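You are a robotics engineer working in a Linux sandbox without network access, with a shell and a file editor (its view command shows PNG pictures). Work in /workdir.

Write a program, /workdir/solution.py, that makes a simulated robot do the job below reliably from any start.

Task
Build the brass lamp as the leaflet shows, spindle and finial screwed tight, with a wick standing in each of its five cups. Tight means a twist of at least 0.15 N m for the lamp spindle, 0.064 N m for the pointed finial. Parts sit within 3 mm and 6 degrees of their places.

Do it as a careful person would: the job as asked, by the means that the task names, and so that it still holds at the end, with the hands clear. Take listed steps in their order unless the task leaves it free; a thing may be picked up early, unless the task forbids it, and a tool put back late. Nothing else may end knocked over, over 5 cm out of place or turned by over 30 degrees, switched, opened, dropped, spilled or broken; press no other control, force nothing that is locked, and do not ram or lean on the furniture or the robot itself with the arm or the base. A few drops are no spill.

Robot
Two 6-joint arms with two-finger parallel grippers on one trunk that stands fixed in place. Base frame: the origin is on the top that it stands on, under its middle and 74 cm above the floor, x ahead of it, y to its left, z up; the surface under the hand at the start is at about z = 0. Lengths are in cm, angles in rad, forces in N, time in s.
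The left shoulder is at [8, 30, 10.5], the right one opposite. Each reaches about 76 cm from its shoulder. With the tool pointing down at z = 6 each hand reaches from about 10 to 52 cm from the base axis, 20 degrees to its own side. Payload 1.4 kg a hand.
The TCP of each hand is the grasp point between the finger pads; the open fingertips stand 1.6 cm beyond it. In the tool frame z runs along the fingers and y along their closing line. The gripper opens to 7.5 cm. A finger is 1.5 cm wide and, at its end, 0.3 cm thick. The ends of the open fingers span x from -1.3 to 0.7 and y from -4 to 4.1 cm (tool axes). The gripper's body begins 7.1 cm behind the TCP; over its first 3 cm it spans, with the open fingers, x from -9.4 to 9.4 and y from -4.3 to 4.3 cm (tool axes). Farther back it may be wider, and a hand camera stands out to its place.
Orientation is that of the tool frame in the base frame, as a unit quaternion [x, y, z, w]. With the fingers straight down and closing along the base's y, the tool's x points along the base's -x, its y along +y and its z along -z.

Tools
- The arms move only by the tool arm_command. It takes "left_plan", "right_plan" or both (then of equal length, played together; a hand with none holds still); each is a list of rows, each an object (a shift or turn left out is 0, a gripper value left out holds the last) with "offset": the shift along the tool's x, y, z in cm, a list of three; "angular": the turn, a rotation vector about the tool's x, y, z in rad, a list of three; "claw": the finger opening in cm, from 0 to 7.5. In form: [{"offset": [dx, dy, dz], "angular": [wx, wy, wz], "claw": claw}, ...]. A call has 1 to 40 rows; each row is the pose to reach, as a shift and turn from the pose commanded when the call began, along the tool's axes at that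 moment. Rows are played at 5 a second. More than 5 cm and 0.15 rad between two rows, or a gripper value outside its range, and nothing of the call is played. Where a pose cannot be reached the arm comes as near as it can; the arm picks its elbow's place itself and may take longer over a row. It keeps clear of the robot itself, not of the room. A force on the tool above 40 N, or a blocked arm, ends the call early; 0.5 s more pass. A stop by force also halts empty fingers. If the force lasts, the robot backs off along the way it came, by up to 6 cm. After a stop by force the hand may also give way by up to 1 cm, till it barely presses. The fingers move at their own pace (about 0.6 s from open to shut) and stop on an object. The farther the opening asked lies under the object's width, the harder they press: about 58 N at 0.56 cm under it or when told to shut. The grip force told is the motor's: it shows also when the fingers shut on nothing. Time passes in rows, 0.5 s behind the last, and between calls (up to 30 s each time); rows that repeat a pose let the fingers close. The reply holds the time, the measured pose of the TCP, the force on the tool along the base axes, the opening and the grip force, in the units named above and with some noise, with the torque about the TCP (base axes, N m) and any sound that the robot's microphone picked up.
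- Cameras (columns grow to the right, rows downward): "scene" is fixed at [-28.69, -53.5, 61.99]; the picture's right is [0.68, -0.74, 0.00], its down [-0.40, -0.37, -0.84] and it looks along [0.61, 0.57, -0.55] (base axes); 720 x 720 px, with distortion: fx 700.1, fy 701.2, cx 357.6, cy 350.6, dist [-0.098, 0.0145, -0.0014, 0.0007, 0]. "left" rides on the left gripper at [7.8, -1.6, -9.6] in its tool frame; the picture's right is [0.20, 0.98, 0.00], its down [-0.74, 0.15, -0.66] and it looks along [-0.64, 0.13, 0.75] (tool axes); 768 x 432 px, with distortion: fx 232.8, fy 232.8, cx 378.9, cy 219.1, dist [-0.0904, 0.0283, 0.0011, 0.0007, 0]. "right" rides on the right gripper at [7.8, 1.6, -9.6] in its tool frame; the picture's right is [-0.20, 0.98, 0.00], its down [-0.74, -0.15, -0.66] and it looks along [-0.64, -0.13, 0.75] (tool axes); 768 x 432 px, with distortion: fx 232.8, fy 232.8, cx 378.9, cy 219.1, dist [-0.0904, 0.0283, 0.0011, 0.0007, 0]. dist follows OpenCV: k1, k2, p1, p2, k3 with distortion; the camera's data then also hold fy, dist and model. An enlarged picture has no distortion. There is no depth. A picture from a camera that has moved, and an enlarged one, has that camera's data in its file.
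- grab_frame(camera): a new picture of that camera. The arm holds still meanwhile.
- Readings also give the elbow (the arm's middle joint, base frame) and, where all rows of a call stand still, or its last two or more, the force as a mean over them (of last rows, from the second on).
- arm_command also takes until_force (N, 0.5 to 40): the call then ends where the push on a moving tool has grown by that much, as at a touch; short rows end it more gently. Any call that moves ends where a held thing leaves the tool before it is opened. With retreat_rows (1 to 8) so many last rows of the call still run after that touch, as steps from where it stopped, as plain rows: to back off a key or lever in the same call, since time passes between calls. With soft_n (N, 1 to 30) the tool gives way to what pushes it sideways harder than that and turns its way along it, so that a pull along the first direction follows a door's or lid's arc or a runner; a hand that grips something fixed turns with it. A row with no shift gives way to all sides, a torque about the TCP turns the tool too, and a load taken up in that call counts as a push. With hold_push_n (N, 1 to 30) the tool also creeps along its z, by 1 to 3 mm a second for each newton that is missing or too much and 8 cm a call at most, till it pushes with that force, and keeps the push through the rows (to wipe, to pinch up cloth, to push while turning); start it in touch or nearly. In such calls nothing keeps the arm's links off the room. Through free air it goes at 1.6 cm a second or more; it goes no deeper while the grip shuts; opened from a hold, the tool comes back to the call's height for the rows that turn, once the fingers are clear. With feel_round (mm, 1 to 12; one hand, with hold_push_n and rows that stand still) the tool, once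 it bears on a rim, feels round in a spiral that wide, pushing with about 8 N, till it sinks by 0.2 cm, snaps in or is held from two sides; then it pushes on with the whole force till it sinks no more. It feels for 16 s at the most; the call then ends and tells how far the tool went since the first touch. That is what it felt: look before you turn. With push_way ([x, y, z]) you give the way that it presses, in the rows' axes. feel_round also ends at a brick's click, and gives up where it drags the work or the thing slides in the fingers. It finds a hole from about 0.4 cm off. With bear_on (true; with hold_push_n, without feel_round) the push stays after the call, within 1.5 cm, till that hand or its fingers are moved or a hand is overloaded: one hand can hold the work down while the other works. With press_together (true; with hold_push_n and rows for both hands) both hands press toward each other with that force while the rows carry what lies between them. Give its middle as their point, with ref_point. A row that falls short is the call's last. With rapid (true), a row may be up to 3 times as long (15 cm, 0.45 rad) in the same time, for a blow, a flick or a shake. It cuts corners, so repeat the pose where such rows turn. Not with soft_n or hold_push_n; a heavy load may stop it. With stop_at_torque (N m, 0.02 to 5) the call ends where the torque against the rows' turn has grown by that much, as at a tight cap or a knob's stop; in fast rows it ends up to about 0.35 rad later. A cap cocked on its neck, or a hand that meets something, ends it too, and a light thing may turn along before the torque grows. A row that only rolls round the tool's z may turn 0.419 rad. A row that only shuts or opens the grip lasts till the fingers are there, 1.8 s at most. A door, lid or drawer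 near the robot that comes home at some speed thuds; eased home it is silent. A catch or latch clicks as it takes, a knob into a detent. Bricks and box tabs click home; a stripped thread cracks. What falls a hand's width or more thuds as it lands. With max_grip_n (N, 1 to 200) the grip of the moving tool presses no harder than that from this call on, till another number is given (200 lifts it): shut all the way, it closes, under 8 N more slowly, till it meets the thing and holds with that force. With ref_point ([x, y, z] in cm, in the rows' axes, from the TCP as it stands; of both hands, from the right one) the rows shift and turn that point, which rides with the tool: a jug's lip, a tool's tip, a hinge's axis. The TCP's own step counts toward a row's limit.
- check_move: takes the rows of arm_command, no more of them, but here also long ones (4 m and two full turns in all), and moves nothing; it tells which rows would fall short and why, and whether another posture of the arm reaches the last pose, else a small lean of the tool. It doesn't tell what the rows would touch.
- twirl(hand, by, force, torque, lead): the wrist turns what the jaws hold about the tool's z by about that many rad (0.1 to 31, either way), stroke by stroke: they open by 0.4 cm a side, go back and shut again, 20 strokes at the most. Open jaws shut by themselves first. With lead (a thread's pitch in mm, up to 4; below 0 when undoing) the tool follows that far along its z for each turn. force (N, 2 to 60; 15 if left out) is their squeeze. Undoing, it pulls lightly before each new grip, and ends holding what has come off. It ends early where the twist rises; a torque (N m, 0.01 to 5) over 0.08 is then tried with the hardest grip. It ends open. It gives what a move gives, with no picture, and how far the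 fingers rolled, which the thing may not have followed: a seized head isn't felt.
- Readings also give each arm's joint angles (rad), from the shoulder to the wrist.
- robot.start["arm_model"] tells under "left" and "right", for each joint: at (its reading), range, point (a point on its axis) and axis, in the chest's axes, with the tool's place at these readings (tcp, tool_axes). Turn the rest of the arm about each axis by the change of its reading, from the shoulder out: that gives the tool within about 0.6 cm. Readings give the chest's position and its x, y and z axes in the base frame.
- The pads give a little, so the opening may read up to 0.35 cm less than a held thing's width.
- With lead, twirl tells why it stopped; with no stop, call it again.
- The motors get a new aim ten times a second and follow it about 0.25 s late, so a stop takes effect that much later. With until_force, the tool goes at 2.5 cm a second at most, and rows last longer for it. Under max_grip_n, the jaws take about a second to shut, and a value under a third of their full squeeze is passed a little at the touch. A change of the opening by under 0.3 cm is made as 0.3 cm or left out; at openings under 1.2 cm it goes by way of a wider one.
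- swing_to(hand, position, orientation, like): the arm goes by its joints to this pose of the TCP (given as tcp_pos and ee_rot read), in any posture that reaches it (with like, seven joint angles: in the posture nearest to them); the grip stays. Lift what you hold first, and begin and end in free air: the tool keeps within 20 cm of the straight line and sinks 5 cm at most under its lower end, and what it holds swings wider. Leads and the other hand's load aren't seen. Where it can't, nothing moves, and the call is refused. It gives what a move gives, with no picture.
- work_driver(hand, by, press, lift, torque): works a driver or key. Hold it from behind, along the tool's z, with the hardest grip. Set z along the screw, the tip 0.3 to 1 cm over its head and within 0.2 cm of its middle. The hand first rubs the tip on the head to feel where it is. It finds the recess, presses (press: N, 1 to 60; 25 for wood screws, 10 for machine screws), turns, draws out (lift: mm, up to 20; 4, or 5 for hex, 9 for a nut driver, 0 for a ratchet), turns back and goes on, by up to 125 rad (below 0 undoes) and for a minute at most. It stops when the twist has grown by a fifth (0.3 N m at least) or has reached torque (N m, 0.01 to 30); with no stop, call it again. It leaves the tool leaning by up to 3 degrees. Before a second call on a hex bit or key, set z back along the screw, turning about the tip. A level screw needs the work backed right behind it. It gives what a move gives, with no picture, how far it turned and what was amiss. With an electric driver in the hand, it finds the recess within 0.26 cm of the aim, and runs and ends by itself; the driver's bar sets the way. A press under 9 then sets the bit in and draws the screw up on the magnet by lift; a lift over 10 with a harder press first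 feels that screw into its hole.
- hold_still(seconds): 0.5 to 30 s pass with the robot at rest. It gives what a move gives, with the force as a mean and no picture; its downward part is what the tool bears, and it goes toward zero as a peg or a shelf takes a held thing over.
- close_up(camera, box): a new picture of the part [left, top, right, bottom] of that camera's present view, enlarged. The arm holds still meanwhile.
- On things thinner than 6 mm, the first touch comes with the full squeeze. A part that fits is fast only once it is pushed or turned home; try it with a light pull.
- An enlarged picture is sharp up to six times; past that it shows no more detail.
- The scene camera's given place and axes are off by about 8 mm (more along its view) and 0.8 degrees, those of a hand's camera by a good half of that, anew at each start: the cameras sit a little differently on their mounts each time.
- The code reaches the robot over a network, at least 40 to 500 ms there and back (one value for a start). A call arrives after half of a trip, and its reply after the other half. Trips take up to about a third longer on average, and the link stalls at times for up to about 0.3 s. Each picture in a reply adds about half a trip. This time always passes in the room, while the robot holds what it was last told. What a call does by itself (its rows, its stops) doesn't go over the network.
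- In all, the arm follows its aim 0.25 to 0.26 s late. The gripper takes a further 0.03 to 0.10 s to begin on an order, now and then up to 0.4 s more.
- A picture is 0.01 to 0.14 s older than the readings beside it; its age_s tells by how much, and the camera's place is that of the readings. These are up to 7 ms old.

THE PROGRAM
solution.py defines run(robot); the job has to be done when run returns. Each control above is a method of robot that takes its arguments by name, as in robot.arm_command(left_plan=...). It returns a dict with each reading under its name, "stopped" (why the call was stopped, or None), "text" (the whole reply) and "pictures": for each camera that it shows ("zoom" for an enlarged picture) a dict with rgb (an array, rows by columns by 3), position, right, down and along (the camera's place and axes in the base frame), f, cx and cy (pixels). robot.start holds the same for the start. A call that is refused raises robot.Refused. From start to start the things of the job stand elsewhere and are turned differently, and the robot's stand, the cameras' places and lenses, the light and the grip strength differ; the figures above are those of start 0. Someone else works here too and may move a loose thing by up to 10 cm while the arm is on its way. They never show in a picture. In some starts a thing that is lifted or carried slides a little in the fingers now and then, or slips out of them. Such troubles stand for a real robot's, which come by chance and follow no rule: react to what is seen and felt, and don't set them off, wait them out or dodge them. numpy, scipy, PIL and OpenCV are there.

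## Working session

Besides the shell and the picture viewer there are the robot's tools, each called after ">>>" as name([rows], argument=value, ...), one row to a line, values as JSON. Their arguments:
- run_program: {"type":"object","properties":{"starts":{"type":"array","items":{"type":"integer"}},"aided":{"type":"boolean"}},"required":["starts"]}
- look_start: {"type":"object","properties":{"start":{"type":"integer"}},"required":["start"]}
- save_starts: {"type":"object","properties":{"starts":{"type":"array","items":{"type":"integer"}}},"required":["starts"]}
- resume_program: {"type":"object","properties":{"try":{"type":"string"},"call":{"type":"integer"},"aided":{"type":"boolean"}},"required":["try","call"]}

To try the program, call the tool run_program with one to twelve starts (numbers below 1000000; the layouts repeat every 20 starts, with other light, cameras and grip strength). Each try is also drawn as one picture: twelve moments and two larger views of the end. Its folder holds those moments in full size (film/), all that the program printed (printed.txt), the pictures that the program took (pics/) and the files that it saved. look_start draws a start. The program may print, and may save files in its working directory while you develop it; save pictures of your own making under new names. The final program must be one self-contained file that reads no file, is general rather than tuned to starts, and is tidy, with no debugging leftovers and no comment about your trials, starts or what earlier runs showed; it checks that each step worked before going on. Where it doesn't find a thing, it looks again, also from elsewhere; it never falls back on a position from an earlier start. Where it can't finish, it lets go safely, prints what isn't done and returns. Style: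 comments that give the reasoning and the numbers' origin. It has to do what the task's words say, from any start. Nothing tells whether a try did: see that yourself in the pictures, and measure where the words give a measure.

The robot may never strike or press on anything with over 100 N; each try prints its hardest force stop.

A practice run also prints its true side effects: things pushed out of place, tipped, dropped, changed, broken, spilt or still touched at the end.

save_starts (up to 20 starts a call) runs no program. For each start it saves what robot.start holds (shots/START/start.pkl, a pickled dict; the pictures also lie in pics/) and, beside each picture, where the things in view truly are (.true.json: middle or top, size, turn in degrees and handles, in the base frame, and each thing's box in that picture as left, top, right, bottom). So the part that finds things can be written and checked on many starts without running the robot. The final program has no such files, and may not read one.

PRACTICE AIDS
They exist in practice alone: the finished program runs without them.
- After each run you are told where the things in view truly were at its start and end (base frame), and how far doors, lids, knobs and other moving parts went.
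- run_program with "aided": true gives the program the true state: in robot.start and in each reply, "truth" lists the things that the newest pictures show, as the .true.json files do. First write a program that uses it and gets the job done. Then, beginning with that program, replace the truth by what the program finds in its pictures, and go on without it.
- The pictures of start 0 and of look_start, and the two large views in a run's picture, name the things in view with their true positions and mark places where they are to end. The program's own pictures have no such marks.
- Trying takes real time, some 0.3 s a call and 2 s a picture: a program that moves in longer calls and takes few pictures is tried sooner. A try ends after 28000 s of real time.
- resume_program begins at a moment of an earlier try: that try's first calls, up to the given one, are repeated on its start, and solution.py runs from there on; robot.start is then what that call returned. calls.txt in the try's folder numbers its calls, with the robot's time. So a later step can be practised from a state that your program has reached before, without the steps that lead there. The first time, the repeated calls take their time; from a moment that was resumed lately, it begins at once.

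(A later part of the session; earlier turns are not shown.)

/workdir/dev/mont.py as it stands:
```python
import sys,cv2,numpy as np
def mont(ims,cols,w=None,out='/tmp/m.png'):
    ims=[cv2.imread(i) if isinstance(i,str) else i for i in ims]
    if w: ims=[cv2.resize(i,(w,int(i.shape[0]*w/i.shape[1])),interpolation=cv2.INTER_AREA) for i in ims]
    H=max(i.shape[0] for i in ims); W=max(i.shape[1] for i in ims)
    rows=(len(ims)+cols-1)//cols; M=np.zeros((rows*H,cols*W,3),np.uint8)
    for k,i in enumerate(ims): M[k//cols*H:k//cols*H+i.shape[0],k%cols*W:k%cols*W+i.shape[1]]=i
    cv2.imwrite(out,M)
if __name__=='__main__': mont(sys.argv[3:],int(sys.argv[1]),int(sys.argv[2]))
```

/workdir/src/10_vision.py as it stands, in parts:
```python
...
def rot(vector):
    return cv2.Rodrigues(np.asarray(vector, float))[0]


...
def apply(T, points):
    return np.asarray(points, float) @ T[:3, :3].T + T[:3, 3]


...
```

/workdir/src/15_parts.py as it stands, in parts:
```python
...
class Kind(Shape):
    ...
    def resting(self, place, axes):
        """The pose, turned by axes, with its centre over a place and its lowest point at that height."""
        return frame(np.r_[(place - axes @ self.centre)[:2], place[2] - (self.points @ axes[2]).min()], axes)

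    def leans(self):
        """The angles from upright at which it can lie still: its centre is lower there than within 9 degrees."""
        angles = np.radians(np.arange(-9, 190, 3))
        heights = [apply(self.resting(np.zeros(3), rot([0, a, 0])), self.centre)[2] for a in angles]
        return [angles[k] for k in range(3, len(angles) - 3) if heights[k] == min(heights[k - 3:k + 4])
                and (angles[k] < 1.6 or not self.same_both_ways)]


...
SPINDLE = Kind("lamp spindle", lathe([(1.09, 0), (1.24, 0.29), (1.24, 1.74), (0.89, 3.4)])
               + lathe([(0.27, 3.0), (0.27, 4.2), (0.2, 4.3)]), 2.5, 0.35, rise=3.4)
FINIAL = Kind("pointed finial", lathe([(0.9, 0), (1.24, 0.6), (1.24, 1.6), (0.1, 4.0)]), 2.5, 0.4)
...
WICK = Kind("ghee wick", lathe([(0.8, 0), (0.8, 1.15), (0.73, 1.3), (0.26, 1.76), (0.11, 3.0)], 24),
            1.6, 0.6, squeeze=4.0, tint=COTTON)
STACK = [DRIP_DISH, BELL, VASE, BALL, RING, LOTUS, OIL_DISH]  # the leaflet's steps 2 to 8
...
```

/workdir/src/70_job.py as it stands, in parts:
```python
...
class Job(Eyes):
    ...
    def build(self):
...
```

>>> run_program(starts=[100,101,102,103,104,105,106,107])

```text
start 100: the program ran to its end; ended at 3954 s after 2625 calls; force stops 0; side effects: none; picture: runs/024_start100/film.png
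truly, at the start (base frame, cm): lamp foot middle [27.5, 1.4, 9.2], turned 82.0 degrees; drip dish middle [36.7, 34.6, 1.2], turned -95.0 degrees; bell piece middle [25.4, 21.2, 1.5], turned -95.0 degrees; vase piece middle [37.3, 19.6, 2.0], turned -95.0 degrees; fluted ball middle [26.1, 37.2, 1.4], turned -95.0 degrees; wide ring middle [25.9, 29.2, 1.0], turned -95.0 degrees; lotus piece middle [33.3, 25.3, 1.5], turned -95.0 degrees; five-cup oil dish middle [34.9, -27.2, 1.1], turned -85.0 degrees; ghee wick middle [22.9, -12.3, 1.9], turned 95.0 degrees; ghee wick middle [23.4, -17.3, 1.9], turned 95.0 degrees; ghee wick middle [24.2, -27.2, 1.9], turned 95.0 degrees; ghee wick middle [24.6, -32.2, 1.9], turned 95.0 degrees; lamp spindle middle [36.7, -12.7, 2.6], turned 95.0 degrees; pointed finial middle [30.2, -13.2, 2.4], turned 95.0 degrees; red tray middle [32.1, 28.6, 0.6], turned -95.0 degrees; red tray middle [30.9, -21.7, 0.6], turned -85.0 degrees
truly, at the end (base frame, cm): lamp foot middle [21.4, 2.1, 9.2], turned 82.0 degrees; drip dish middle [21.4, 2.1, 4.0], turned -156.0 degrees; bell piece middle [21.4, 2.1, 5.9], turned -83.0 degrees; vase piece middle [21.5, 2.1, 8.6], turned -141.0 degrees; fluted ball middle [21.4, 2.1, 11.2], turned 166.0 degrees; wide ring middle [21.5, 2.1, 12.8], turned -111.0 degrees; lotus piece middle [21.4, 2.2, 14.5], turned -150.0 degrees; five-cup oil dish middle [21.7, 2.6, 16.3], turned -28.0 degrees; ghee wick middle [22.9, -12.3, 1.9], turned 95.0 degrees; ghee wick middle [23.4, -17.3, 1.9], turned 95.0 degrees; ghee wick middle [23.8, -22.2, 1.9], turned 95.0 degrees; ghee wick middle [24.2, -27.2, 1.9], turned 95.0 degrees; ghee wick middle [24.6, -32.2, 1.9], turned 95.0 degrees; lamp spindle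 middle [21.4, 2.1, 19.1], turned 124.0 degrees; pointed finial middle [25.8, -38.9, 0.9], turned 100.0 degrees; red tray middle [32.1, 28.6, 0.6], turned -95.0 degrees
Trouble with the pointed finial: stopped in row 6 (right hand): the held thing left the tool; the commanded pose is now the measured one.
Trouble with the pointed finial: the pointed finial is not where it should be.
Trouble with the pointed finial: there is no way to take the pointed finial.
Trouble with the pointed finial: there is no way to take the pointed finial.
Trouble with the pointed finial: there is no way to take the pointed finial.
Trouble with the pointed finial: stopped in row 7 (right hand): the held thing left the tool; the commanded pose is now the measured one.
Trouble with the pointed finial: there is no way to take the pointed finial.
Trouble with the pointed finial: there is no way to take the pointed finial.
Trouble with the pointed finial: there is no way to take the pointed finial.
Trouble with the pointed finial: there is no way to take the pointed finial.
Stopped, because there is no way to take the pointed finial. Not in place: pointed finial, ghee wick, ghee wick, ghee wick, ghee wick, ghee wick.

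start 101: the program ran to its end; ended at 1846 s after 954 calls; force stops 0; side effects: none; picture: runs/024_start101/film.png
truly, at the start (base frame, cm): lamp foot middle [34.5, 2.9, 9.2], turned -86.0 degrees; drip dish middle [34.2, 34.1, 1.2], turned -90.0 degrees; bell piece middle [24.3, 19.6, 1.5], turned -90.0 degrees; vase piece middle [36.3, 19.1, 2.0], turned -90.0 degrees; fluted ball middle [23.4, 35.6, 1.4], turned -90.0 degrees; wide ring middle [24.1, 27.6, 1.0], turned -90.0 degrees; lotus piece middle [31.8, 24.4, 1.5], turned -90.0 degrees; five-cup oil dish middle [34.9, -29.5, 1.1], turned -84.0 degrees; ghee wick middle [22.7, -14.8, 1.9], turned 96.0 degrees; ghee wick middle [23.2, -19.8, 1.9], turned 96.0 degrees; ghee wick middle [24.1, -29.7, 1.9], turned 96.0 degrees; ghee wick middle [24.6, -34.7, 1.9], turned 96.0 degrees; lamp spindle middle [36.5, -15.0, 2.6], turned 96.0 degrees; pointed finial middle [30.0, -15.6, 2.4], turned 96.0 degrees; red tray middle [30.3, 27.6, 0.6], turned -90.0 degrees; red tray middle [30.8, -24.1, 0.6], turned -84.0 degrees
truly, at the end (base frame, cm): lamp foot middle [34.4, 3.0, 9.2], turned -86.0 degrees; drip dish middle [34.4, 3.0, 4.0], turned -144.0 degrees; bell piece middle [34.4, 3.0, 5.9], turned -53.0 degrees; vase piece middle [34.4, 3.0, 8.6], turned -117.0 degrees; fluted ball middle [34.4, 3.0, 11.2], turned -107.0 degrees; wide ring middle [34.5, 3.0, 12.8], turned 172.0 degrees; lotus piece middle [34.4, 3.0, 14.5], turned -124.0 degrees; five-cup oil dish middle [34.7, 3.4, 16.3], turned -31.0 degrees; ghee wick middle [37.0, 7.5, 17.8], turned 130.0 degrees; ghee wick middle [39.4, 1.7, 17.8], turned 172.0 degrees; ghee wick middle [30.9, 6.9, 17.8], turned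 -168.0 degrees; ghee wick middle [34.8, -2.4, 17.8], turned -178.0 degrees; ghee wick middle [29.6, 0.8, 17.8], turned -147.0 degrees; lamp spindle middle [34.4, 3.0, 19.1], turned 154.0 degrees; pointed finial middle [34.4, 3.0, 22.4], turned 128.0 degrees; red tray middle [30.3, 27.6, 0.6], turned -90.0 degrees
The lamp is built.

start 102: the program ran to its end; ended at 1489 s after 891 calls; force stops 0; side effects: none; picture: runs/024_start102/film.png
truly, at the start (base frame, cm): lamp foot middle [24.6, 7.5, 9.2], turned -4.0 degrees; drip dish middle [35.8, 37.8, 1.2], turned -93.0 degrees; bell piece middle [25.0, 24.0, 1.5], turned -93.0 degrees; vase piece middle [37.0, 22.8, 2.0], turned -93.0 degrees; fluted ball middle [25.1, 40.0, 1.4], turned -93.0 degrees; wide ring middle [25.3, 32.0, 1.0], turned -93.0 degrees; lotus piece middle [32.8, 28.3, 1.5], turned -93.0 degrees; five-cup oil dish middle [33.2, -25.2, 1.1], turned -96.0 degrees; ghee wick middle [24.0, -8.4, 1.9], turned 84.0 degrees; ghee wick middle [23.6, -13.4, 1.9], turned 84.0 degrees; ghee wick middle [23.1, -18.4, 1.9], turned 84.0 degrees; ghee wick middle [22.6, -23.3, 1.9], turned 84.0 degrees; ghee wick middle [22.1, -28.3, 1.9], turned 84.0 degrees; lamp spindle middle [37.5, -11.2, 2.6], turned 84.0 degrees; pointed finial middle [31.1, -10.6, 2.4], turned 84.0 degrees; red tray middle [31.5, 31.6, 0.6], turned -93.0 degrees
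truly, at the end (base frame, cm): lamp foot middle [24.5, 7.5, 9.2], turned -4.0 degrees; drip dish middle [24.4, 7.5, 4.0], turned -147.0 degrees; bell piece middle [24.5, 7.5, 5.9], turned -77.0 degrees; vase piece middle [24.5, 7.5, 8.6], turned -135.0 degrees; fluted ball middle [24.5, 7.5, 11.2], turned 175.0 degrees; wide ring middle [24.5, 7.5, 12.8], turned -102.0 degrees; lotus piece middle [24.5, 7.5, 14.5], turned -142.0 degrees; five-cup oil dish middle [24.9, 7.9, 16.3], turned -43.0 degrees; ghee wick middle [28.1, 11.3, 17.8], turned 110.0 degrees; ghee wick middle [22.0, 11.9, 17.8], turned 118.0 degrees; ghee wick middle [29.2, 5.3, 17.8], turned 143.0 degrees; ghee wick middle [19.5, 6.5, 17.8], turned -179.0 degrees; ghee wick middle [23.8, 2.2, 17.8], turned -159.0 degrees; lamp spindle middle [24.5, 7.5, 19.1], turned 103.0 degrees; pointed finial middle [24.5, 7.5, 22.4], turned 119.0 degrees; red tray middle [31.5, 31.6, 0.6], turned -93.0 degrees
The lamp is built.

start 103: the program ran to its end; ended at 1766 s after 912 calls; force stops 0; side effects: none; picture: runs/024_start103/film.png
truly, at the start (base frame, cm): lamp foot middle [33.3, 1.9, 9.2], turned 37.0 degrees; drip dish middle [33.8, 34.3, 1.2], turned -88.0 degrees; vase piece middle [36.4, 19.5, 2.0], turned -88.0 degrees; fluted ball middle [23.0, 35.5, 1.4], turned -88.0 degrees; wide ring middle [23.9, 27.5, 1.0], turned -88.0 degrees; lotus piece middle [31.7, 24.6, 1.5], turned -88.0 degrees; five-cup oil dish middle [35.5, -30.3, 1.1], turned -86.0 degrees; ghee wick middle [23.6, -15.4, 1.9], turned 94.0 degrees; ghee wick middle [24.0, -20.3, 1.9], turned 94.0 degrees; ghee wick middle [24.4, -25.3, 1.9], turned 94.0 degrees; ghee wick middle [24.8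, -30.3, 1.9], turned 94.0 degrees; ghee wick middle [25.2, -35.3, 1.9], turned 94.0 degrees; lamp spindle middle [37.4, -15.8, 2.6], turned 94.0 degrees; pointed finial middle [30.9, -16.3, 2.4], turned 94.0 degrees; red tray middle [31.6, -24.8, 0.6], turned -86.0 degrees; red tray middle [30.1, 27.7, 0.6], turned -88.0 degrees
truly, at the end (base frame, cm): lamp foot middle [33.3, 1.9, 9.2], turned 36.0 degrees; drip dish middle [33.2, 1.9, 4.0], turned -141.0 degrees; bell piece middle [33.2, 1.9, 5.9], turned -59.0 degrees; vase piece middle [33.2, 1.9, 8.6], turned -119.0 degrees; fluted ball middle [33.2, 1.9, 11.2], turned -104.0 degrees; wide ring middle [33.3, 1.9, 12.8], turned 172.0 degrees; lotus piece middle [33.3, 1.9, 14.5], turned -160.0 degrees; five-cup oil dish middle [33.5, 2.3, 16.3], turned -25.0 degrees; ghee wick middle [35.3, 6.7, 17.8], turned 124.0 degrees; ghee wick middle [38.3, 1.1, 17.8], turned -174.0 degrees; ghee wick middle [29.4, 5.2, 17.8], turned -175.0 degrees; ghee wick middle [34.1, -3.3, 17.8], turned -173.0 degrees; ghee wick middle [28.8, -0.8, 17.8], turned -162.0 degrees; lamp spindle middle [33.3, 1.9, 19.1], turned 96.0 degrees; pointed finial middle [33.3, 1.9, 22.4], turned 131.0 degrees; red tray middle [30.1, 27.7, 0.6], turned -88.0 degrees
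The lamp is built.

start 104: the program ran to its end; ended at 1789 s after 1034 calls; force stops 0; side effects: none; picture: runs/024_start104/film.png
truly, at the start (base frame, cm): lamp foot middle [36.9, 3.0, 9.2], turned 147.0 degrees; drip dish middle [33.4, 36.7, 1.2], turned -78.0 degrees; bell piece middle [26.5, 20.5, 1.5], turned -78.0 degrees; vase piece middle [38.4, 22.5, 2.0], turned -78.0 degrees; fluted ball middle [22.5, 36.0, 1.4], turned -78.0 degrees; wide ring middle [24.7, 28.3, 1.0], turned -78.0 degrees; lotus piece middle [32.9, 26.7, 1.5], turned -78.0 degrees; five-cup oil dish middle [35.3, -31.6, 1.1], turned -95.0 degrees; ghee wick middle [25.5, -19.9, 1.9], turned 85.0 degrees; ghee wick middle [25.1, -24.9, 1.9], turned 85.0 degrees; ghee wick middle [24.7, -29.9, 1.9], turned 85.0 degrees; ghee wick middle [24.2, -34.8, 1.9], turned 85.0 degrees; lamp spindle middle [39.5, -17.6, 2.6], turned 85.0 degrees; pointed finial middle [33.0, -17.0, 2.4], turned 85.0 degrees; red tray middle [32.3, -25.5, 0.6], turned -95.0 degrees; red tray middle [30.8, 29.6, 0.6], turned -78.0 degrees
truly, at the end (base frame, cm): lamp foot middle [36.9, 3.1, 9.2], turned 147.0 degrees; drip dish middle [36.9, 3.0, 4.0], turned -133.0 degrees; bell piece middle [36.9, 3.0, 5.9], turned -46.0 degrees; vase piece middle [36.9, 3.1, 8.6], turned -107.0 degrees; fluted ball middle [37.0, 3.0, 11.2], turned -92.0 degrees; wide ring middle [36.9, 3.1, 12.8], turned -165.0 degrees; lotus piece middle [37.0, 3.1, 14.5], turned -118.0 degrees; five-cup oil dish middle [37.2, 3.5, 16.3], turned -30.0 degrees; ghee wick middle [39.4, 7.6, 17.8], turned 117.0 degrees; ghee wick middle [42.0, 1.9, 17.8], turned 165.0 degrees; ghee wick middle [33.5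, 7.0, 17.8], turned 172.0 degrees; ghee wick middle [37.3, -2.1, 17.8], turned 174.0 degrees; ghee wick middle [32.1, 0.9, 17.8], turned -163.0 degrees; lamp spindle middle [36.9, 3.1, 19.1], turned 133.0 degrees; pointed finial middle [36.9, 3.1, 22.4], turned 113.0 degrees; red tray middle [30.8, 29.6, 0.6], turned -78.0 degrees
Trouble with the lotus piece: the lotus piece is not where it should be.
Trouble with the lotus piece: the lotus piece is not where it should be.
The lamp is built.

start 105: the program ran to its end; ended at 1601 s after 894 calls; force stops 0; side effects: none; picture: runs/024_start105/film.png
truly, at the start (base frame, cm): lamp foot middle [27.9, -4.3, 9.2], turned 101.0 degrees; drip dish middle [37.1, 30.2, 1.2], turned -91.0 degrees; bell piece middle [26.9, 15.8, 1.5], turned -91.0 degrees; vase piece middle [38.9, 15.2, 2.0], turned -91.0 degrees; fluted ball middle [26.3, 31.8, 1.4], turned -91.0 degrees; wide ring middle [26.8, 23.8, 1.0], turned -91.0 degrees; lotus piece middle [34.5, 20.5, 1.5], turned -91.0 degrees; five-cup oil dish middle [34.9, -33.1, 1.1], turned -85.0 degrees; ghee wick middle [22.9, -18.2, 1.9], turned 95.0 degrees; ghee wick middle [23.4, -23.2, 1.9], turned 95.0 degrees; ghee wick middle [23.8, -28.2, 1.9], turned 95.0 degrees; ghee wick middle [24.2, -33.1, 1.9], turned 95.0 degrees; ghee wick middle [24.6, -38.1, 1.9], turned 95.0 degrees; lamp spindle middle [36.7, -18.6, 2.6], turned 95.0 degrees; pointed finial middle [30.2, -19.1, 2.4], turned 95.0 degrees; red tray middle [33.0, 23.8, 0.6], turned -91.0 degrees
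truly, at the end (base frame, cm): lamp foot middle [27.8, -4.3, 9.2], turned 101.0 degrees; drip dish middle [27.8, -4.2, 4.0], turned -149.0 degrees; bell piece middle [27.9, -4.3, 5.9], turned -78.0 degrees; vase piece middle [27.9, -4.3, 8.6], turned -125.0 degrees; fluted ball middle [27.8, -4.3, 11.2], turned -120.0 degrees; wide ring middle [27.9, -4.3, 12.8], turned -146.0 degrees; lotus piece middle [27.8, -4.3, 14.5], turned -133.0 degrees; five-cup oil dish middle [28.1, -4.0, 16.3], turned -45.0 degrees; ghee wick middle [31.3, -0.7, 17.8], turned 103.0 degrees; ghee wick middle [25.3, 0.3, 17.8], turned 161.0 degrees; ghee wick middle [32.5, -6.8, 17.8], turned -175.0 degrees; ghee wick middle [22.8, -5.1, 17.8], turned -152.0 degrees; ghee wick middle [26.8, -9.6, 17.8], turned -163.0 degrees; lamp spindle middle [27.8, -4.3, 19.1], turned 143.0 degrees; pointed finial middle [27.8, -4.3, 22.4], turned 121.0 degrees; red tray middle [31.0, -27.6, 0.6], turned -85.0 degrees
The lamp is built.

start 106: the program ran to its end; ended at 2088 s after 1052 calls; force stops 0; side effects: none; picture: runs/024_start106/film.png
truly, at the start (base frame, cm): lamp foot middle [20.7, -3.1, 9.2], turned 57.0 degrees; drip dish middle [28.6, 31.5, 1.2], turned -85.0 degrees; bell piece middle [20.0, 16.1, 1.5], turned -85.0 degrees; vase piece middle [32.0, 16.8, 2.0], turned -85.0 degrees; fluted ball middle [17.7, 32.0, 1.4], turned -85.0 degrees; wide ring middle [19.1, 24.1, 1.0], turned -85.0 degrees; lotus piece middle [27.0, 21.6, 1.5], turned -85.0 degrees; five-cup oil dish middle [27.9, -35.1, 1.1], turned -96.0 degrees; ghee wick middle [19.0, -18.2, 1.9], turned 84.0 degrees; ghee wick middle [18.5, -23.2, 1.9], turned 84.0 degrees; ghee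 wick middle [17.9, -28.2, 1.9], turned 84.0 degrees; ghee wick middle [16.8, -38.1, 1.9], turned 84.0 degrees; lamp spindle middle [32.5, -21.2, 2.6], turned 84.0 degrees; pointed finial middle [26.0, -20.5, 2.4], turned 84.0 degrees; red tray middle [25.1, -29.0, 0.6], turned -96.0 degrees; red tray middle [25.2, 24.7, 0.6], turned -85.0 degrees
truly, at the end (base frame, cm): lamp foot middle [20.7, -3.0, 9.2], turned 56.0 degrees; drip dish middle [20.7, -3.1, 4.0], turned -107.0 degrees; bell piece middle [20.7, -3.0, 5.9], turned -56.0 degrees; vase piece middle [20.7, -3.0, 8.6], turned -124.0 degrees; fluted ball middle [20.7, -3.1, 11.2], turned -125.0 degrees; wide ring middle [20.7, -3.1, 12.8], turned 148.0 degrees; lotus piece middle [20.7, -3.0, 14.5], turned -131.0 degrees; five-cup oil dish middle [21.2, -3.1, 16.3], turned -96.0 degrees; ghee wick middle [22.9, 1.6, 17.8], turned 118.0 degrees; ghee wick middle [25.8, -3.7, 17.8], turned -151.0 degrees; ghee wick middle [21.8, -8.2, 17.8], turned -171.0 degrees; ghee wick middle [16.1, -5.7, 17.8], turned 178.0 degrees; ghee wick middle [16.7, 0.4, 17.8], turned 80.0 degrees; lamp spindle middle [20.7, -3.0, 19.1], turned 158.0 degrees; pointed finial middle [20.7, -3.0, 22.4], turned 76.0 degrees; red tray middle [25.1, -29.0, 0.6], turned -96.0 degrees
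Trouble with the ghee wick: the ghee wick is not where it should be.
The lamp is built.

start 107: the program ran to its end; ended at 1987 s after 891 calls; force stops 0; side effects: none; picture: runs/024_start107/film.png
truly, at the start (base frame, cm): lamp foot middle [25.6, -0.1, 9.2], turned 171.0 degrees; drip dish middle [36.1, 31.6, 1.2], turned -98.0 degrees; bell piece middle [24.2, 18.7, 1.5], turned -98.0 degrees; vase piece middle [36.0, 16.5, 2.0], turned -98.0 degrees; fluted ball middle [25.6, 34.6, 1.4], turned -98.0 degrees; wide ring middle [25.1, 26.6, 1.0], turned -98.0 degrees; lotus piece middle [32.3, 22.4, 1.5], turned -98.0 degrees; five-cup oil dish middle [33.6, -30.4, 1.1], turned -96.0 degrees; ghee wick middle [24.5, -13.6, 1.9], turned 84.0 degrees; ghee wick middle [24.0, -18.6, 1.9], turned 84.0 degrees; ghee wick middle [23.0, -28.5, 1.9], turned 84.0 degrees; ghee wick middle [22.5, -33.5, 1.9], turned 84.0 degrees; lamp spindle middle [38.0, -16.4, 2.6], turned 84.0 degrees; pointed finial middle [31.5, -15.8, 2.4], turned 84.0 degrees; red tray middle [31.2, 25.8, 0.6], turned -98.0 degrees; red tray middle [30.7, -24.3, 0.6], turned -96.0 degrees
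truly, at the end (base frame, cm): lamp foot middle [25.6, 0.0, 9.2], turned 171.0 degrees; drip dish middle [25.5, 0.0, 4.0], turned -159.0 degrees; bell piece middle [25.6, -0.1, 5.9], turned -72.0 degrees; vase piece middle [25.6, 0.0, 8.6], turned -132.0 degrees; fluted ball middle [25.7, 0.0, 11.2], turned -123.0 degrees; wide ring middle [25.7, -0.1, 12.8], turned -98.0 degrees; lotus piece middle [25.6, -0.1, 14.5], turned -137.0 degrees; five-cup oil dish middle [25.9, 0.4, 16.3], turned -40.0 degrees; ghee wick middle [28.9, 3.9, 17.8], turned 84.0 degrees; ghee wick middle [22.8, 4.3, 17.8], turned 134.0 degrees; ghee wick middle [30.3, -2.0, 17.8], turned 163.0 degrees; ghee wick middle [20.6, -1.3, 17.8], turned -156.0 degrees; ghee wick middle [25.4, -5.2, 17.8], turned -153.0 degrees; lamp spindle middle [25.6, 0.0, 19.1], turned 109.0 degrees; pointed finial middle [25.6, 0.0, 22.4], turned 129.0 degrees; red tray middle [31.2, 25.8, 0.6], turned -98.0 degrees
The lamp is built.
```

View /workdir/runs/024_start100/film.png

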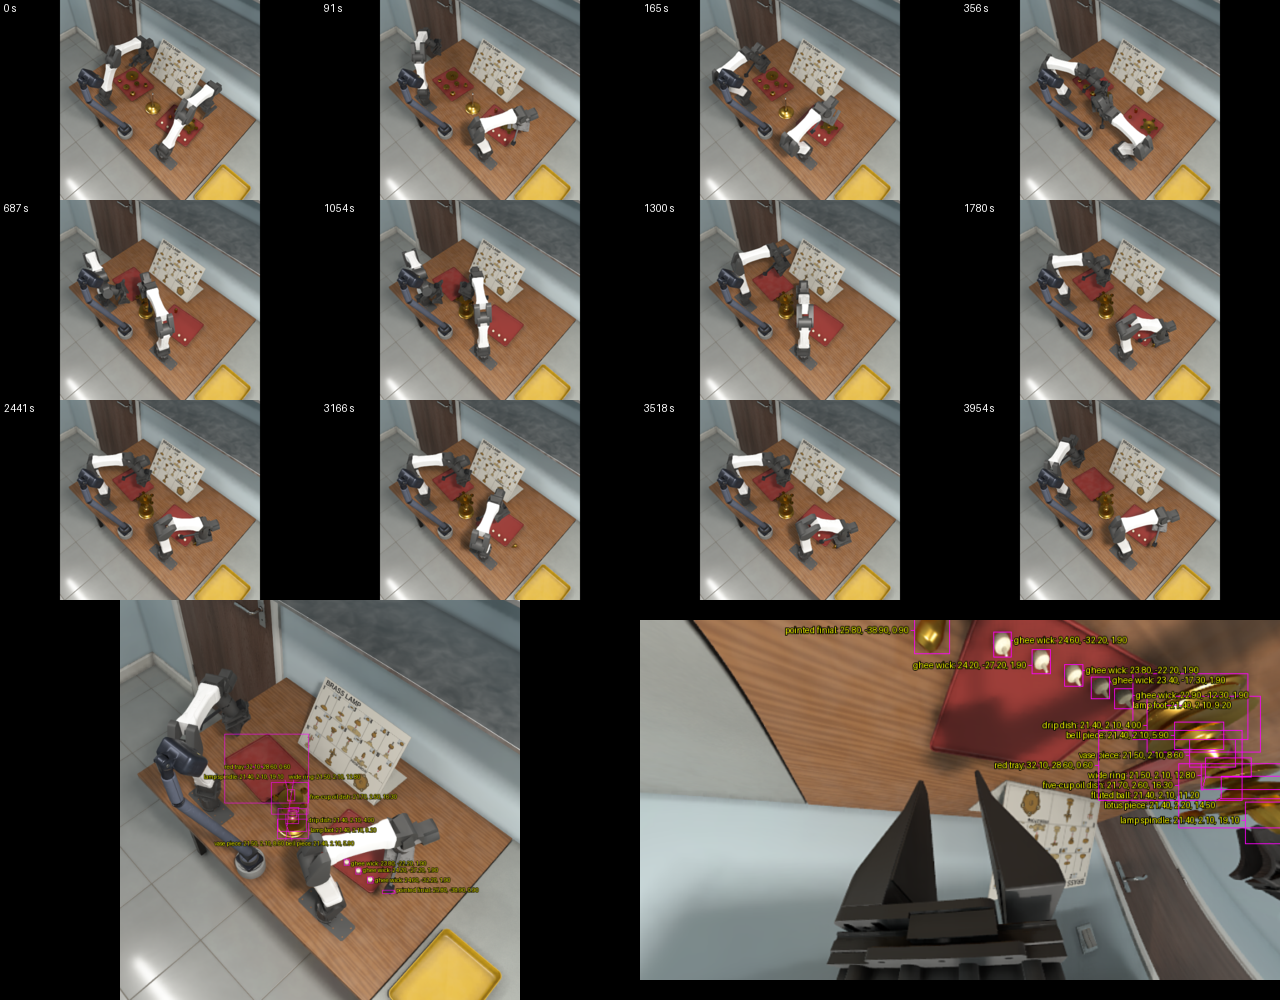

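```bash
cd /workdir; ls runs/024_start100 | head; ls runs/024_start100/pics | wc -l; grep -n "left the tool" runs/024_start100/calls.txt | cut -c1-200; sed -n 1,3p runs/024_start100/calls.txt | cut -c1-300; wc runs/024_start100/calls.txt
```

```text
calls.txt
film
film.png
pics
printed.txt
solution.py
2180
1 0.1 s check_move
2 1.9 s arm_command
3 2.0 s grab_frame
 2625 10500 64098 runs/024_start100/calls.txt
```

```bash
cd /workdir/runs/024_start100; awk '$2>1150 && $2<1750' calls.txt | awk '{printf "%s:%d:%s ", $1,$2,substr($4,1,3)}' | fold -w 200 | head -40; ls pics | sed -n '700,720p'; cat pics/$(ls pics | sed -n '701p') | head -c 700
```

```text
627:1153:arm 628:1154:arm 629:1154:clo 630:1158:arm 631:1159:arm 632:1167:arm 633:1168:arm 634:1171:arm 635:1172:arm 636:1173:arm 637:1175:arm 638:1176:arm 639:1178:arm 640:1179:arm 641:1180:arm 642:1
183:arm 643:1183:clo 644:1183:clo 645:1186:arm 646:1186:gra 647:1187:che 648:1192:arm 649:1192:che 650:1192:gra 651:1193:gra 652:1193:clo 653:1196:arm 654:1196:clo 655:1198:arm 656:1200:arm 657:1201:a
rm 658:1204:arm 659:1204:clo 660:1205:gra 661:1206:che 662:1208:arm 663:1209:arm 664:1212:arm 665:1213:arm 666:1214:gra 667:1214:che 668:1219:arm 669:1219:gra 670:1220:clo 671:1220:gra 672:1221:che 67
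3:1227:arm 674:1227:gra 675:1228:clo 676:1228:gra 677:1229:che 678:1233:arm 679:1233:gra 680:1233:clo 681:1248:arm 682:1249:gra 683:1249:che 684:1254:arm 685:1254:che 686:1254:gra 687:1255:gra 688:125
5:clo 689:1258:arm 690:1258:clo 691:1260:arm 692:1261:arm 693:1263:arm 694:1264:arm 695:1267:arm 696:1267:clo 697:1268:gra 698:1269:che 699:1274:arm 700:1275:che 701:1275:gra 702:1278:arm 703:1280:arm
 704:1281:arm 705:1284:arm 706:1285:arm 707:1286:gra 708:1287:che 709:1292:arm 710:1292:gra 711:1293:clo 712:1293:gra 713:1294:che 714:1299:arm 715:1300:gra 716:1300:clo 717:1301:che 718:1305:arm 719:
1305:gra 720:1305:clo 721:1316:arm 722:1316:gra 723:1317:che 724:1323:arm 725:1323:che 726:1324:gra 727:1324:clo 728:1325:arm 729:1328:arm 730:1329:arm 731:1332:arm 732:1333:arm 733:1334:gra 734:1334:
che 735:1340:arm 736:1342:arm 737:1342:gra 738:1343:clo 739:1343:gra 740:1344:che 741:1350:arm 742:1350:gra 743:1350:clo 744:1351:gra 745:1351:che 746:1355:arm 747:1355:gra 748:1355:clo 749:1366:arm 7
50:1366:gra 751:1367:che 752:1373:arm 753:1373:che 754:1373:gra 755:1374:gra 756:1374:clo 757:1377:arm 758:1377:clo 759:1379:arm 760:1381:arm 761:1382:arm 762:1383:arm 763:1386:arm 764:1386:clo 765:13
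87:gra 766:1388:che 767:1394:arm 768:1394:che 769:1394:gra 770:1398:arm 771:1399:arm 772:1401:arm 773:1403:arm 774:1405:arm 775:1405:gra 776:1406:che 777:1410:arm 778:1410:gra 779:1411:clo 780:1411:gr
a 781:1412:che 782:1417:arm 783:1417:gra 784:1418:clo 785:1418:gra 786:1419:che 787:1422:arm 788:1422:gra 789:1422:clo 790:1442:arm 791:1442:gra 792:1443:che 793:1446:arm 794:1447:che 795:1447:gra 796
:1447:gra 797:1448:clo 798:1451:arm 799:1451:clo 800:1453:arm 801:1454:arm 802:1456:arm 803:1459:arm 804:1459:clo 805:1459:gra 806:1460:che 807:1465:arm 808:1465:che 809:1465:gra 810:1468:arm 811:1470
:arm 812:1471:arm 813:1474:arm 814:1475:arm 815:1476:gra 816:1476:che 817:1480:arm 818:1480:gra 819:1481:clo 820:1481:gra 821:1482:che 822:1488:arm 823:1489:gra 824:1489:clo 825:1489:gra 826:1491:che 
827:1495:arm 828:1495:gra 829:1495:clo 830:1501:arm 831:1501:gra 832:1502:che 833:1505:arm 834:1505:che 835:1505:gra 836:1506:gra 837:1506:clo 838:1509:arm 839:1509:clo 840:1511:arm 841:1513:arm 842:1
514:arm 843:1517:arm 844:1517:clo 845:1518:gra 846:1518:che 847:1521:arm 848:1521:che 849:1521:gra 850:1525:arm 851:1526:arm 852:1528:arm 853:1530:arm 854:1531:arm 855:1532:gra 856:1532:che 857:1537:a
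rm 858:1538:gra 859:1538:clo 860:1538:gra 861:1539:che 862:1545:arm 863:1545:gra 864:1545:clo 865:1546:gra 866:1546:che 867:1550:arm 868:1550:gra 869:1551:clo 870:1554:arm 871:1554:gra 872:1555:che 87
3:1558:arm 874:1558:che 875:1558:gra 876:1558:gra 877:1559:clo 878:1562:arm 879:1562:clo 880:1564:arm 881:1565:arm 882:1567:arm 883:1569:arm 884:1570:clo 885:1570:gra 886:1571:che 887:1574:arm 888:157
4:che 889:1574:gra 890:1577:arm 891:1579:arm 892:1580:arm 893:1583:arm 894:1584:arm 895:1585:gra 896:1585:che 897:1589:arm 898:1589:gra 899:1590:clo 900:1590:gra 901:1591:che 902:1595:arm 903:1596:gra
 904:1596:clo 905:1597:gra 906:1597:che 907:1601:arm 908:1601:gra 909:1601:clo 910:1605:arm 911:1605:gra 912:1606:che 913:1609:arm 914:1609:che 915:1609:gra 916:1609:gra 917:1610:clo 918:1613:arm 919:
1613:clo 920:1615:arm 921:1616:arm 922:1618:arm 923:1621:arm 924:1621:clo 925:1621:gra 926:1622:che 927:1625:arm 928:1625:che 929:1625:gra 930:1628:arm 931:1630:arm 932:1631:arm 933:1634:arm 934:1635:
arm 935:1636:gra 936:1636:che 937:1641:arm 938:1641:gra 939:1641:clo 940:1642:gra 941:1642:che 942:1647:arm 943:1648:gra 944:1648:clo 945:1648:gra 946:1649:che 947:1653:arm 948:1653:gra 949:1653:clo 9
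50:1657:arm 951:1657:gra 952:1658:che 953:1661:arm 954:1661:che 955:1661:gra 956:1661:gra 957:1662:clo 958:1665:arm 959:1665:clo 960:1667:arm 961:1668:arm 962:1671:arm 963:1671:clo 964:1672:gra 965:16
72:che 966:1675:arm 967:1675:che 968:1676:gra 969:1679:arm 970:1681:arm 971:1682:arm 972:1685:arm 973:1686:arm 974:1686:gra 975:1687:che 976:1691:arm 977:1691:gra 978:1691:clo 979:1692:gra 980:1693:ch
e 981:1699:arm 982:1699:gra 983:1700:clo 984:1700:gra 985:1701:che 986:1706:arm 987:1706:gra 988:1706:clo 989:1714:arm 990:1714:gra 991:1714:che 992:1717:arm 993:1718:che 994:1718:gra 995:1718:gra 996
:1718:clo 997:1722:arm 998:1722:clo 999:1724:arm 1000:1725:arm 1001:1728:arm 1002:1728:clo 1003:1728:gra 1004:1729:che 1005:1732:arm 1006:1732:che 1007:1732:gra 1008:1736:arm 1009:1737:arm 1010:1739:a
rm 1011:1741:arm 1012:1742:arm 1013:1743:gra 1014:1743:che 1015:1747:arm 1016:1747:gra 1017:1748:clo 1018:1748:gra 1019:1749:che 1664_left.png
1668_left.json
1668_left.png
1674_left.json
1674_left.png
1677_right.json
1677_right.png
1678_zoom.json
1678_zoom.png
1679_left.json
1679_left.png
1684_right.json
1684_right.png
1685_zoom.json
1685_zoom.png
1686_right.json
1686_right.png
1689_right.json
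1689_right.png
1690_zoom.json
1690_zoom.png
{"position": [19.21, 18.36, 25.6], "right": [0.6794, 0.72, -0.1419], "down": [0.3267, -0.1236, 0.937], "along": [0.6571, -0.6829, -0.3192], "f": 232.8, "cx": 378.9, "cy": 219.1, "fy": 232.8, "dist": [-0.0904, 0.0283, 0.0011, 0.0007, 0], "model": "radial", "age_s": 0.085}
```

```bash
cd /workdir/runs/024_start100/pics; python3 /workdir/dev/mont.py 5 300 $(for n in 652 659 670 688 690 696 711 716 727 738 743 756 758 764 779 784 797 799 804 819 837 844 859 877 884 899 917 924 939 957; do ls ${n}_*.png 0${n}_*.png 2>/dev/null; done)
```

```text
(no output)
```

View /tmp/m.png

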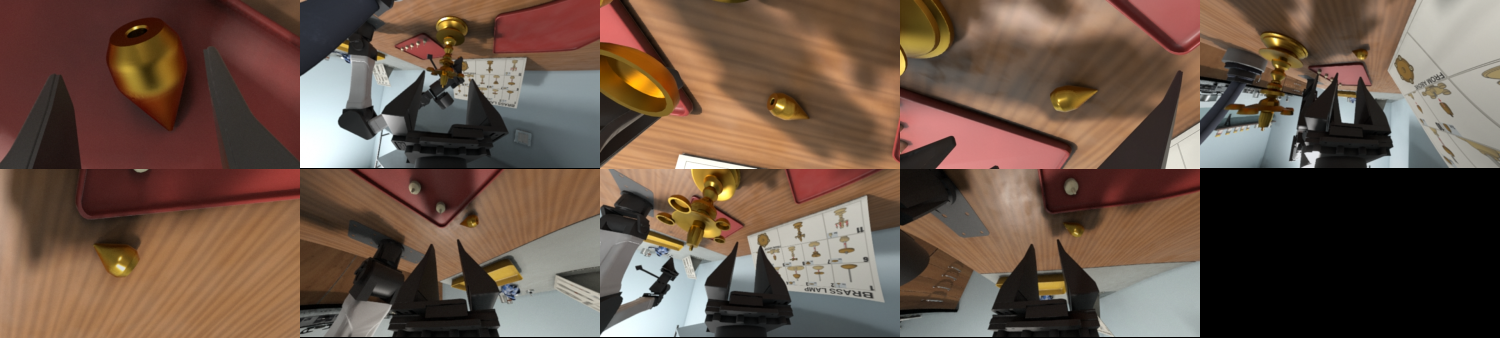

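```bash
cd /workdir; cat > dev/t32.py <<'E'
import sys; sys.path.insert(0,'/workdir/dev'); from off import *
globals().update(build())
for k in STACK+[SPINDLE,FINIAL,WICK]:
    A=np.arange(0,181,2); h=np.array([apply(k.resting(np.zeros(3),rot([0,np.radians(a),0])),k.centre)[2] for a in A])
    e=np.r_[h[1],h,h[-2]]
    print(k.name,'centre %.2f waist %.2f'%(k.centre[2],k.waist),np.degrees(k.leans()).round(),' '.join(('MIN' if e[i+1]<e[i] else 'max')+'%d:%.2f'%(A[i],h[i]) for i in range(len(A)) if (e[i+1]-e[i])*(e[i+2]-e[i+1])<0))
E
python3 dev/t32.py; cat dev/e20.py; cat dev/e10.py; grep -h -E "REARRANGE|DOWN|FOUND" runs/0{15,16,17,18,19,20,21,22,23}_*/notes.txt | cut -c1-100 | head -90
```

```text
drip dish centre 0.62 waist 0.79 [  0. 180.] MIN0:0.62 max92:4.99 MIN180:0.98
bell piece centre 0.98 waist 0.40 [  0. 129. 180.] MIN0:0.98 max66:2.41 MIN128:1.62 max138:1.65 MIN180:1.22
vase piece centre 1.65 waist 1.18 [  0.  48. 105. 180.] MIN0:1.65 max32:1.96 MIN48:1.88 max58:1.90 MIN106:1.49 max144:1.90 MIN180:1.55
fluted ball centre 1.00 waist 1.10 [ 0. 90.] MIN0:1.00 max82:1.58 MIN90:1.57 max98:1.58 MIN180:1.00
wide ring centre 0.60 waist 0.79 [ 0. 90.] MIN0:0.60 max82:2.52 MIN90:2.49 max98:2.52 MIN180:0.60
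lotus piece centre 1.18 waist 1.80 [  0.  63. 180.] MIN0:1.18 max46:1.69 MIN64:1.60 max116:2.29 MIN180:1.02
five-cup oil dish centre 0.85 waist 1.00 [  0. 180.] MIN0:0.85 max94:6.57 MIN180:0.55
lamp spindle centre 1.38 waist 1.38 [ 0. 90.] MIN0:1.38 max38:1.76 MIN90:1.24 max176:2.93 MIN180:2.92
pointed finial centre 0.87 waist 1.35 [ 0. 60. 90.] MIN0:0.87 max46:1.25 MIN60:1.21 max78:1.27 MIN90:1.24 max178:3.13 MIN180:3.13
ghee wick centre 0.94 waist 0.86 [ 0. 90.] MIN0:0.94 max40:1.23 MIN90:0.80 max104:0.83 MIN110:0.82 max176:2.06 MIN180:2.06
def run(robot):
    b=Body(robot); arms=(b.left,b.right); out=[]
    for a in arms:
        b.follow(a,[a.q,a.joints_for(frame([30,19*a.sign,24],tool_axes(-0.7*a.sign,0.7)))])
    cmd={a:a.solve(a.aim,a.q) for a in arms}
    def step(d,n,tag,ramp=1):
        plans={}
        for a in arms:
            T=[a.chain(cmd[a]+d*(k+1)/ramp)[0] for k in range(ramp)]
            cmd[a]=cmd[a]+d
            plans[a.side+'_plan']=b.rows(a.aim,T+[T[-1]]*n); a.aim=T[-1]
        b.call('arm_command',**plans)
        out.append((tag,[(cmd[a].copy(),a.solve(a.told,a.q),a.q.copy()) for a in arms]))
    def rest(tag):
        b.call('hold_still',seconds=1.0); out.append((tag,[(cmd[a].copy(),a.solve(a.told,a.q),a.q.copy()) for a in arms]))
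    rest('rest'); rest('rest')
    s=np.array([1.5,1.5,1.5,0,0,0])*1e-3
    for sg in [1]*7+[-1]*10+[1]*6: step(sg*s,2,'big')
    rest('rest')
    s=np.array([0,0,0,4,4,4])*1e-3
    for sg in [1]*8+[-1]*10: step(sg*s,2,'wrist')
    rest('rest')
    rng=np.random.default_rng(0)
    for k in range(14):
        step(np.r_[rng.normal(0,0.012,3),0,0,0],2,'rand',2); rest('rest')
    import pickle; pickle.dump(out,open('out.pkl','wb'))
def run(robot):
    b=Work(robot); b.survey(); print('NSURVEY',len(LOG),len(b.loose))
    top=b.foot[:3,3]+ROD_TOP*UP
    for arm,kinds in((b.left,(DRIP_DISH,BELL,VASE,BALL)),(b.right,(OIL_DISH,SPINDLE,WICK))):
        for k in kinds:
            t=[t for t in b.loose if t.shape is k][0]; b.jaws(arm,opening_for(k))
            G=b.grasps(arm,t,top,.6)
            if not G: print('no grasp',k.name); continue
            try: b.travel(arm,shifted(G[0],4.5*UP))
            except Trouble as e: print(e); continue
            b.check_place(arm,t)
        b.jaws(arm,4.0)
        for d in(-.8,0,.8):
            try: b.travel(arm,grip_pose(SPINDLE,top+1.5*UP,arm.bearing(top)+d,.75))
            except Trouble as e: print(e); continue
            b.look(arm,box_points(top,1.5,-3,3))
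        b.park(arm)
857 1918s DOWN ghee wick [ 32.64 -29.93   2.84] 26.00 1.03
874 1950s FOUND ghee wick [  7.25 -57.06   0.93] 86.01
893 1990s DOWN ghee wick [ 32.66 -29.93   2.81] 26.00 0.54
910 2023s FOUND ghee wick [ 31.54 -30.14   1.14] 90.53
928 2059s DOWN ghee wick [ 31.83 -23.07   2.86] 26.00 1.03
945 2092s FOUND ghee wick [ 31.8  -23.01   1.96] 2.32
963 2124s DOWN ghee wick [ 31.92 -23.05   2.94] 26.00 1.53
980 2153s FOUND ghee wick [ 32.01 -23.07   2.01] 1.08
998 2187s DOWN ghee wick [ 32.26 -23.02   2.65] 26.00 1.38
1015 2220s FOUND ghee wick [ 32.02 -23.11   1.94] 1.41
1033 2255s DOWN ghee wick [ 32.   -23.03   2.72] 26.00 1.76
1050 2288s FOUND ghee wick [ 31.83 -23.05   1.95] 0.91
1067 2319s DOWN ghee wick [ 32.14 -23.05   2.67] 26.00 1.54
1084 2350s FOUND ghee wick [ 35.1  -29.64   1.08] 92.01
411 682s FOUND fluted ball [31.49  5.9   1.63] 89.04
496 773s DOWN lamp spindle [ 32.41 -29.99   2.41] 46.00 0.52
513 801s FOUND lamp spindle [ 33.01 -30.     2.56] 0.09
123 233s FOUND ghee wick [ 27.85 -23.09   1.9 ] 0.99
1343 2996s DOWN ghee wick [ 32.87 -29.97   2.91] 26.00 1.64
1360 3023s FOUND ghee wick [ 32.73 -29.97   1.95] 1.92
1392 3077s DOWN ghee wick [ 31.83 -23.1    2.81] 22.00 1.99
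1409 3106s FOUND ghee wick [ 31.97 -23.18   1.96] 1.38
1433 3146s DOWN ghee wick [ 31.85 -23.09   2.79] 22.00 0.53
1450 3173s FOUND ghee wick [ 31.89 -23.21   1.98] 3.60
1468 3207s DOWN ghee wick [ 32.06 -23.04   2.96] 22.00 1.90
1486 3238s FOUND ghee wick [ 31.69 -23.16   1.92] 1.49
1510 3281s DOWN ghee wick [ 31.89 -23.09   2.8 ] 22.00 1.18
1527 3309s FOUND ghee wick [ 31.88 -23.17   1.95] 2.23
1558 3358s DOWN ghee wick [ 31.78 -23.11   2.83] 26.00 1.65
1575 3384s FOUND ghee wick [ 31.9  -23.16   1.86] 0.69
1605 3437s DOWN ghee wick [ 31.72 -23.12   2.84] 26.00 1.80
1622 3463s FOUND ghee wick [ 31.89 -23.14   1.96] 1.69
308 420s FOUND wide ring [32.41 32.34  1.09] 0.30
507 654s DOWN lamp spindle [ 32.89 -30.     2.59] 46.00 4.81
524 679s FOUND lamp spindle [ 32.93 -29.91   2.52] 0.28
1006 1843s DOWN ghee wick [ 32.62 -29.96   2.79] 22.00 0.25
1023 1868s FOUND ghee wick [ 32.81 -29.86   1.96] 1.10
133 365s DOWN drip dish [15.93 -0.95  2.42] 46.00 0.24
150 400s FOUND drip dish [16.06 -2.34  0.98] 6.05
260 560s FOUND wide ring [23.69 20.44  1.01] 0.12
405 871s DOWN five-cup oil dish [ 33.74 -32.76   2.82] 34.00 0.24
422 905s FOUND five-cup oil dish [ 34.67 -32.73   1.04] 0.58
508 1068s DOWN five-cup oil dish [ 33.67 -32.75   2.73] 34.00 0.46
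525 1102s FOUND five-cup oil dish [ 34.59 -32.7    1.1 ] 0.32
209 460s REARRANGE fluted ball [18.03 31.94  1.4 ] 0.00
226 489s DOWN fluted ball [25.96 32.72  2.82] -22.00 1.76
243 521s FOUND fluted ball [25.8  32.83  1.49] 5.92
261 554s FOUND fluted ball [31.35 24.81  1.43] 3.65
793 1818s REARRANGE ghee wick [ 17.85 -28.38   1.9 ] 0.00
809 1848s DOWN ghee wick [ 26.24 -27.12   2.7 ] -22.00 1.05
826 1880s FOUND ghee wick [ 25.96 -27.17   1.98] 2.16
857 1934s REARRANGE ghee wick [ 17.27 -33.38   1.9 ] 0.00
873 1965s DOWN ghee wick [ 25.46 -35.99   2.83] -22.00 0.31
890 1997s FOUND ghee wick [ 25.22 -35.94   1.96] 0.52
150 233s FOUND ghee wick [ 8.24 22.31  0.76] 91.06
401 584s FOUND pointed finial [ 28.87 -13.21   2.38] 0.76
798 1389s FOUND ghee wick [ 30.95 -17.18   2.  ] 2.12
166 279s REARRANGE bell piece [17.98 27.65  1.5 ] 0.00
186 305s DOWN bell piece [26.04 40.96  3.98] -22.00 0.53
206 336s FOUND bell piece [25.82 40.8   1.62] 1.01
320 521s REARRANGE wide ring [17.91 35.75  1.  ] 0.00
340 547s DOWN wide ring [22.95 41.08  2.35] -18.00 0.12
360 576s FOUND wide ring [22.89 40.99  1.07] 0.54
315 483s FOUND lotus piece [31.02 21.84  1.5 ] 0.60
537 933s DOWN lamp spindle [15.95  0.96  2.1 ] 46.00 0.40
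557 968s FOUND lamp spindle [16.3   1.43  2.12] 0.30
269 400s FOUND fluted ball [27.94 32.9   1.38] 3.20
610 1018s FOUND pointed finial [ 29.14 -13.03   2.39] 0.72
237 360s REARRANGE fluted ball [18.04 31.95  1.4 ] 0.00
258 386s DOWN fluted ball [26.11 32.73  2.76] -22.00 0.14
278 414s FOUND fluted ball [26.   32.83  1.47] 4.09
814 1536s FOUND ghee wick [ 23.36 -28.93   1.99] 2.28
944 1658s REARRANGE ghee wick [ 17.91 -28.28   1.9 ] 0.00
964 1685s DOWN ghee wick [ 26.17 -27.14   2.71] -22.00 1.80
984 1714s FOUND ghee wick [ 25.98 -27.23   2.01] 3.19
1018 1762s REARRANGE ghee wick [ 17.36 -33.27   1.9 ] 0.00
1038 1790s DOWN ghee wick [ 25.43 -35.99   2.71] -22.00 1.41
1058 1821s FOUND ghee wick [ 25.31 -35.97   2.02] 0.48
161 275s FOUND drip dish [35.73 31.43  1.18] 0.46
159 230s FOUND drip dish [33.11 38.01  1.21] 0.13
147 279s FOUND fluted ball [22.85 31.17  1.41] 2.29grep: runs/016_*/notes.txt: No such file or directory
grep: runs/019_*/notes.txt: No such file or directory
```

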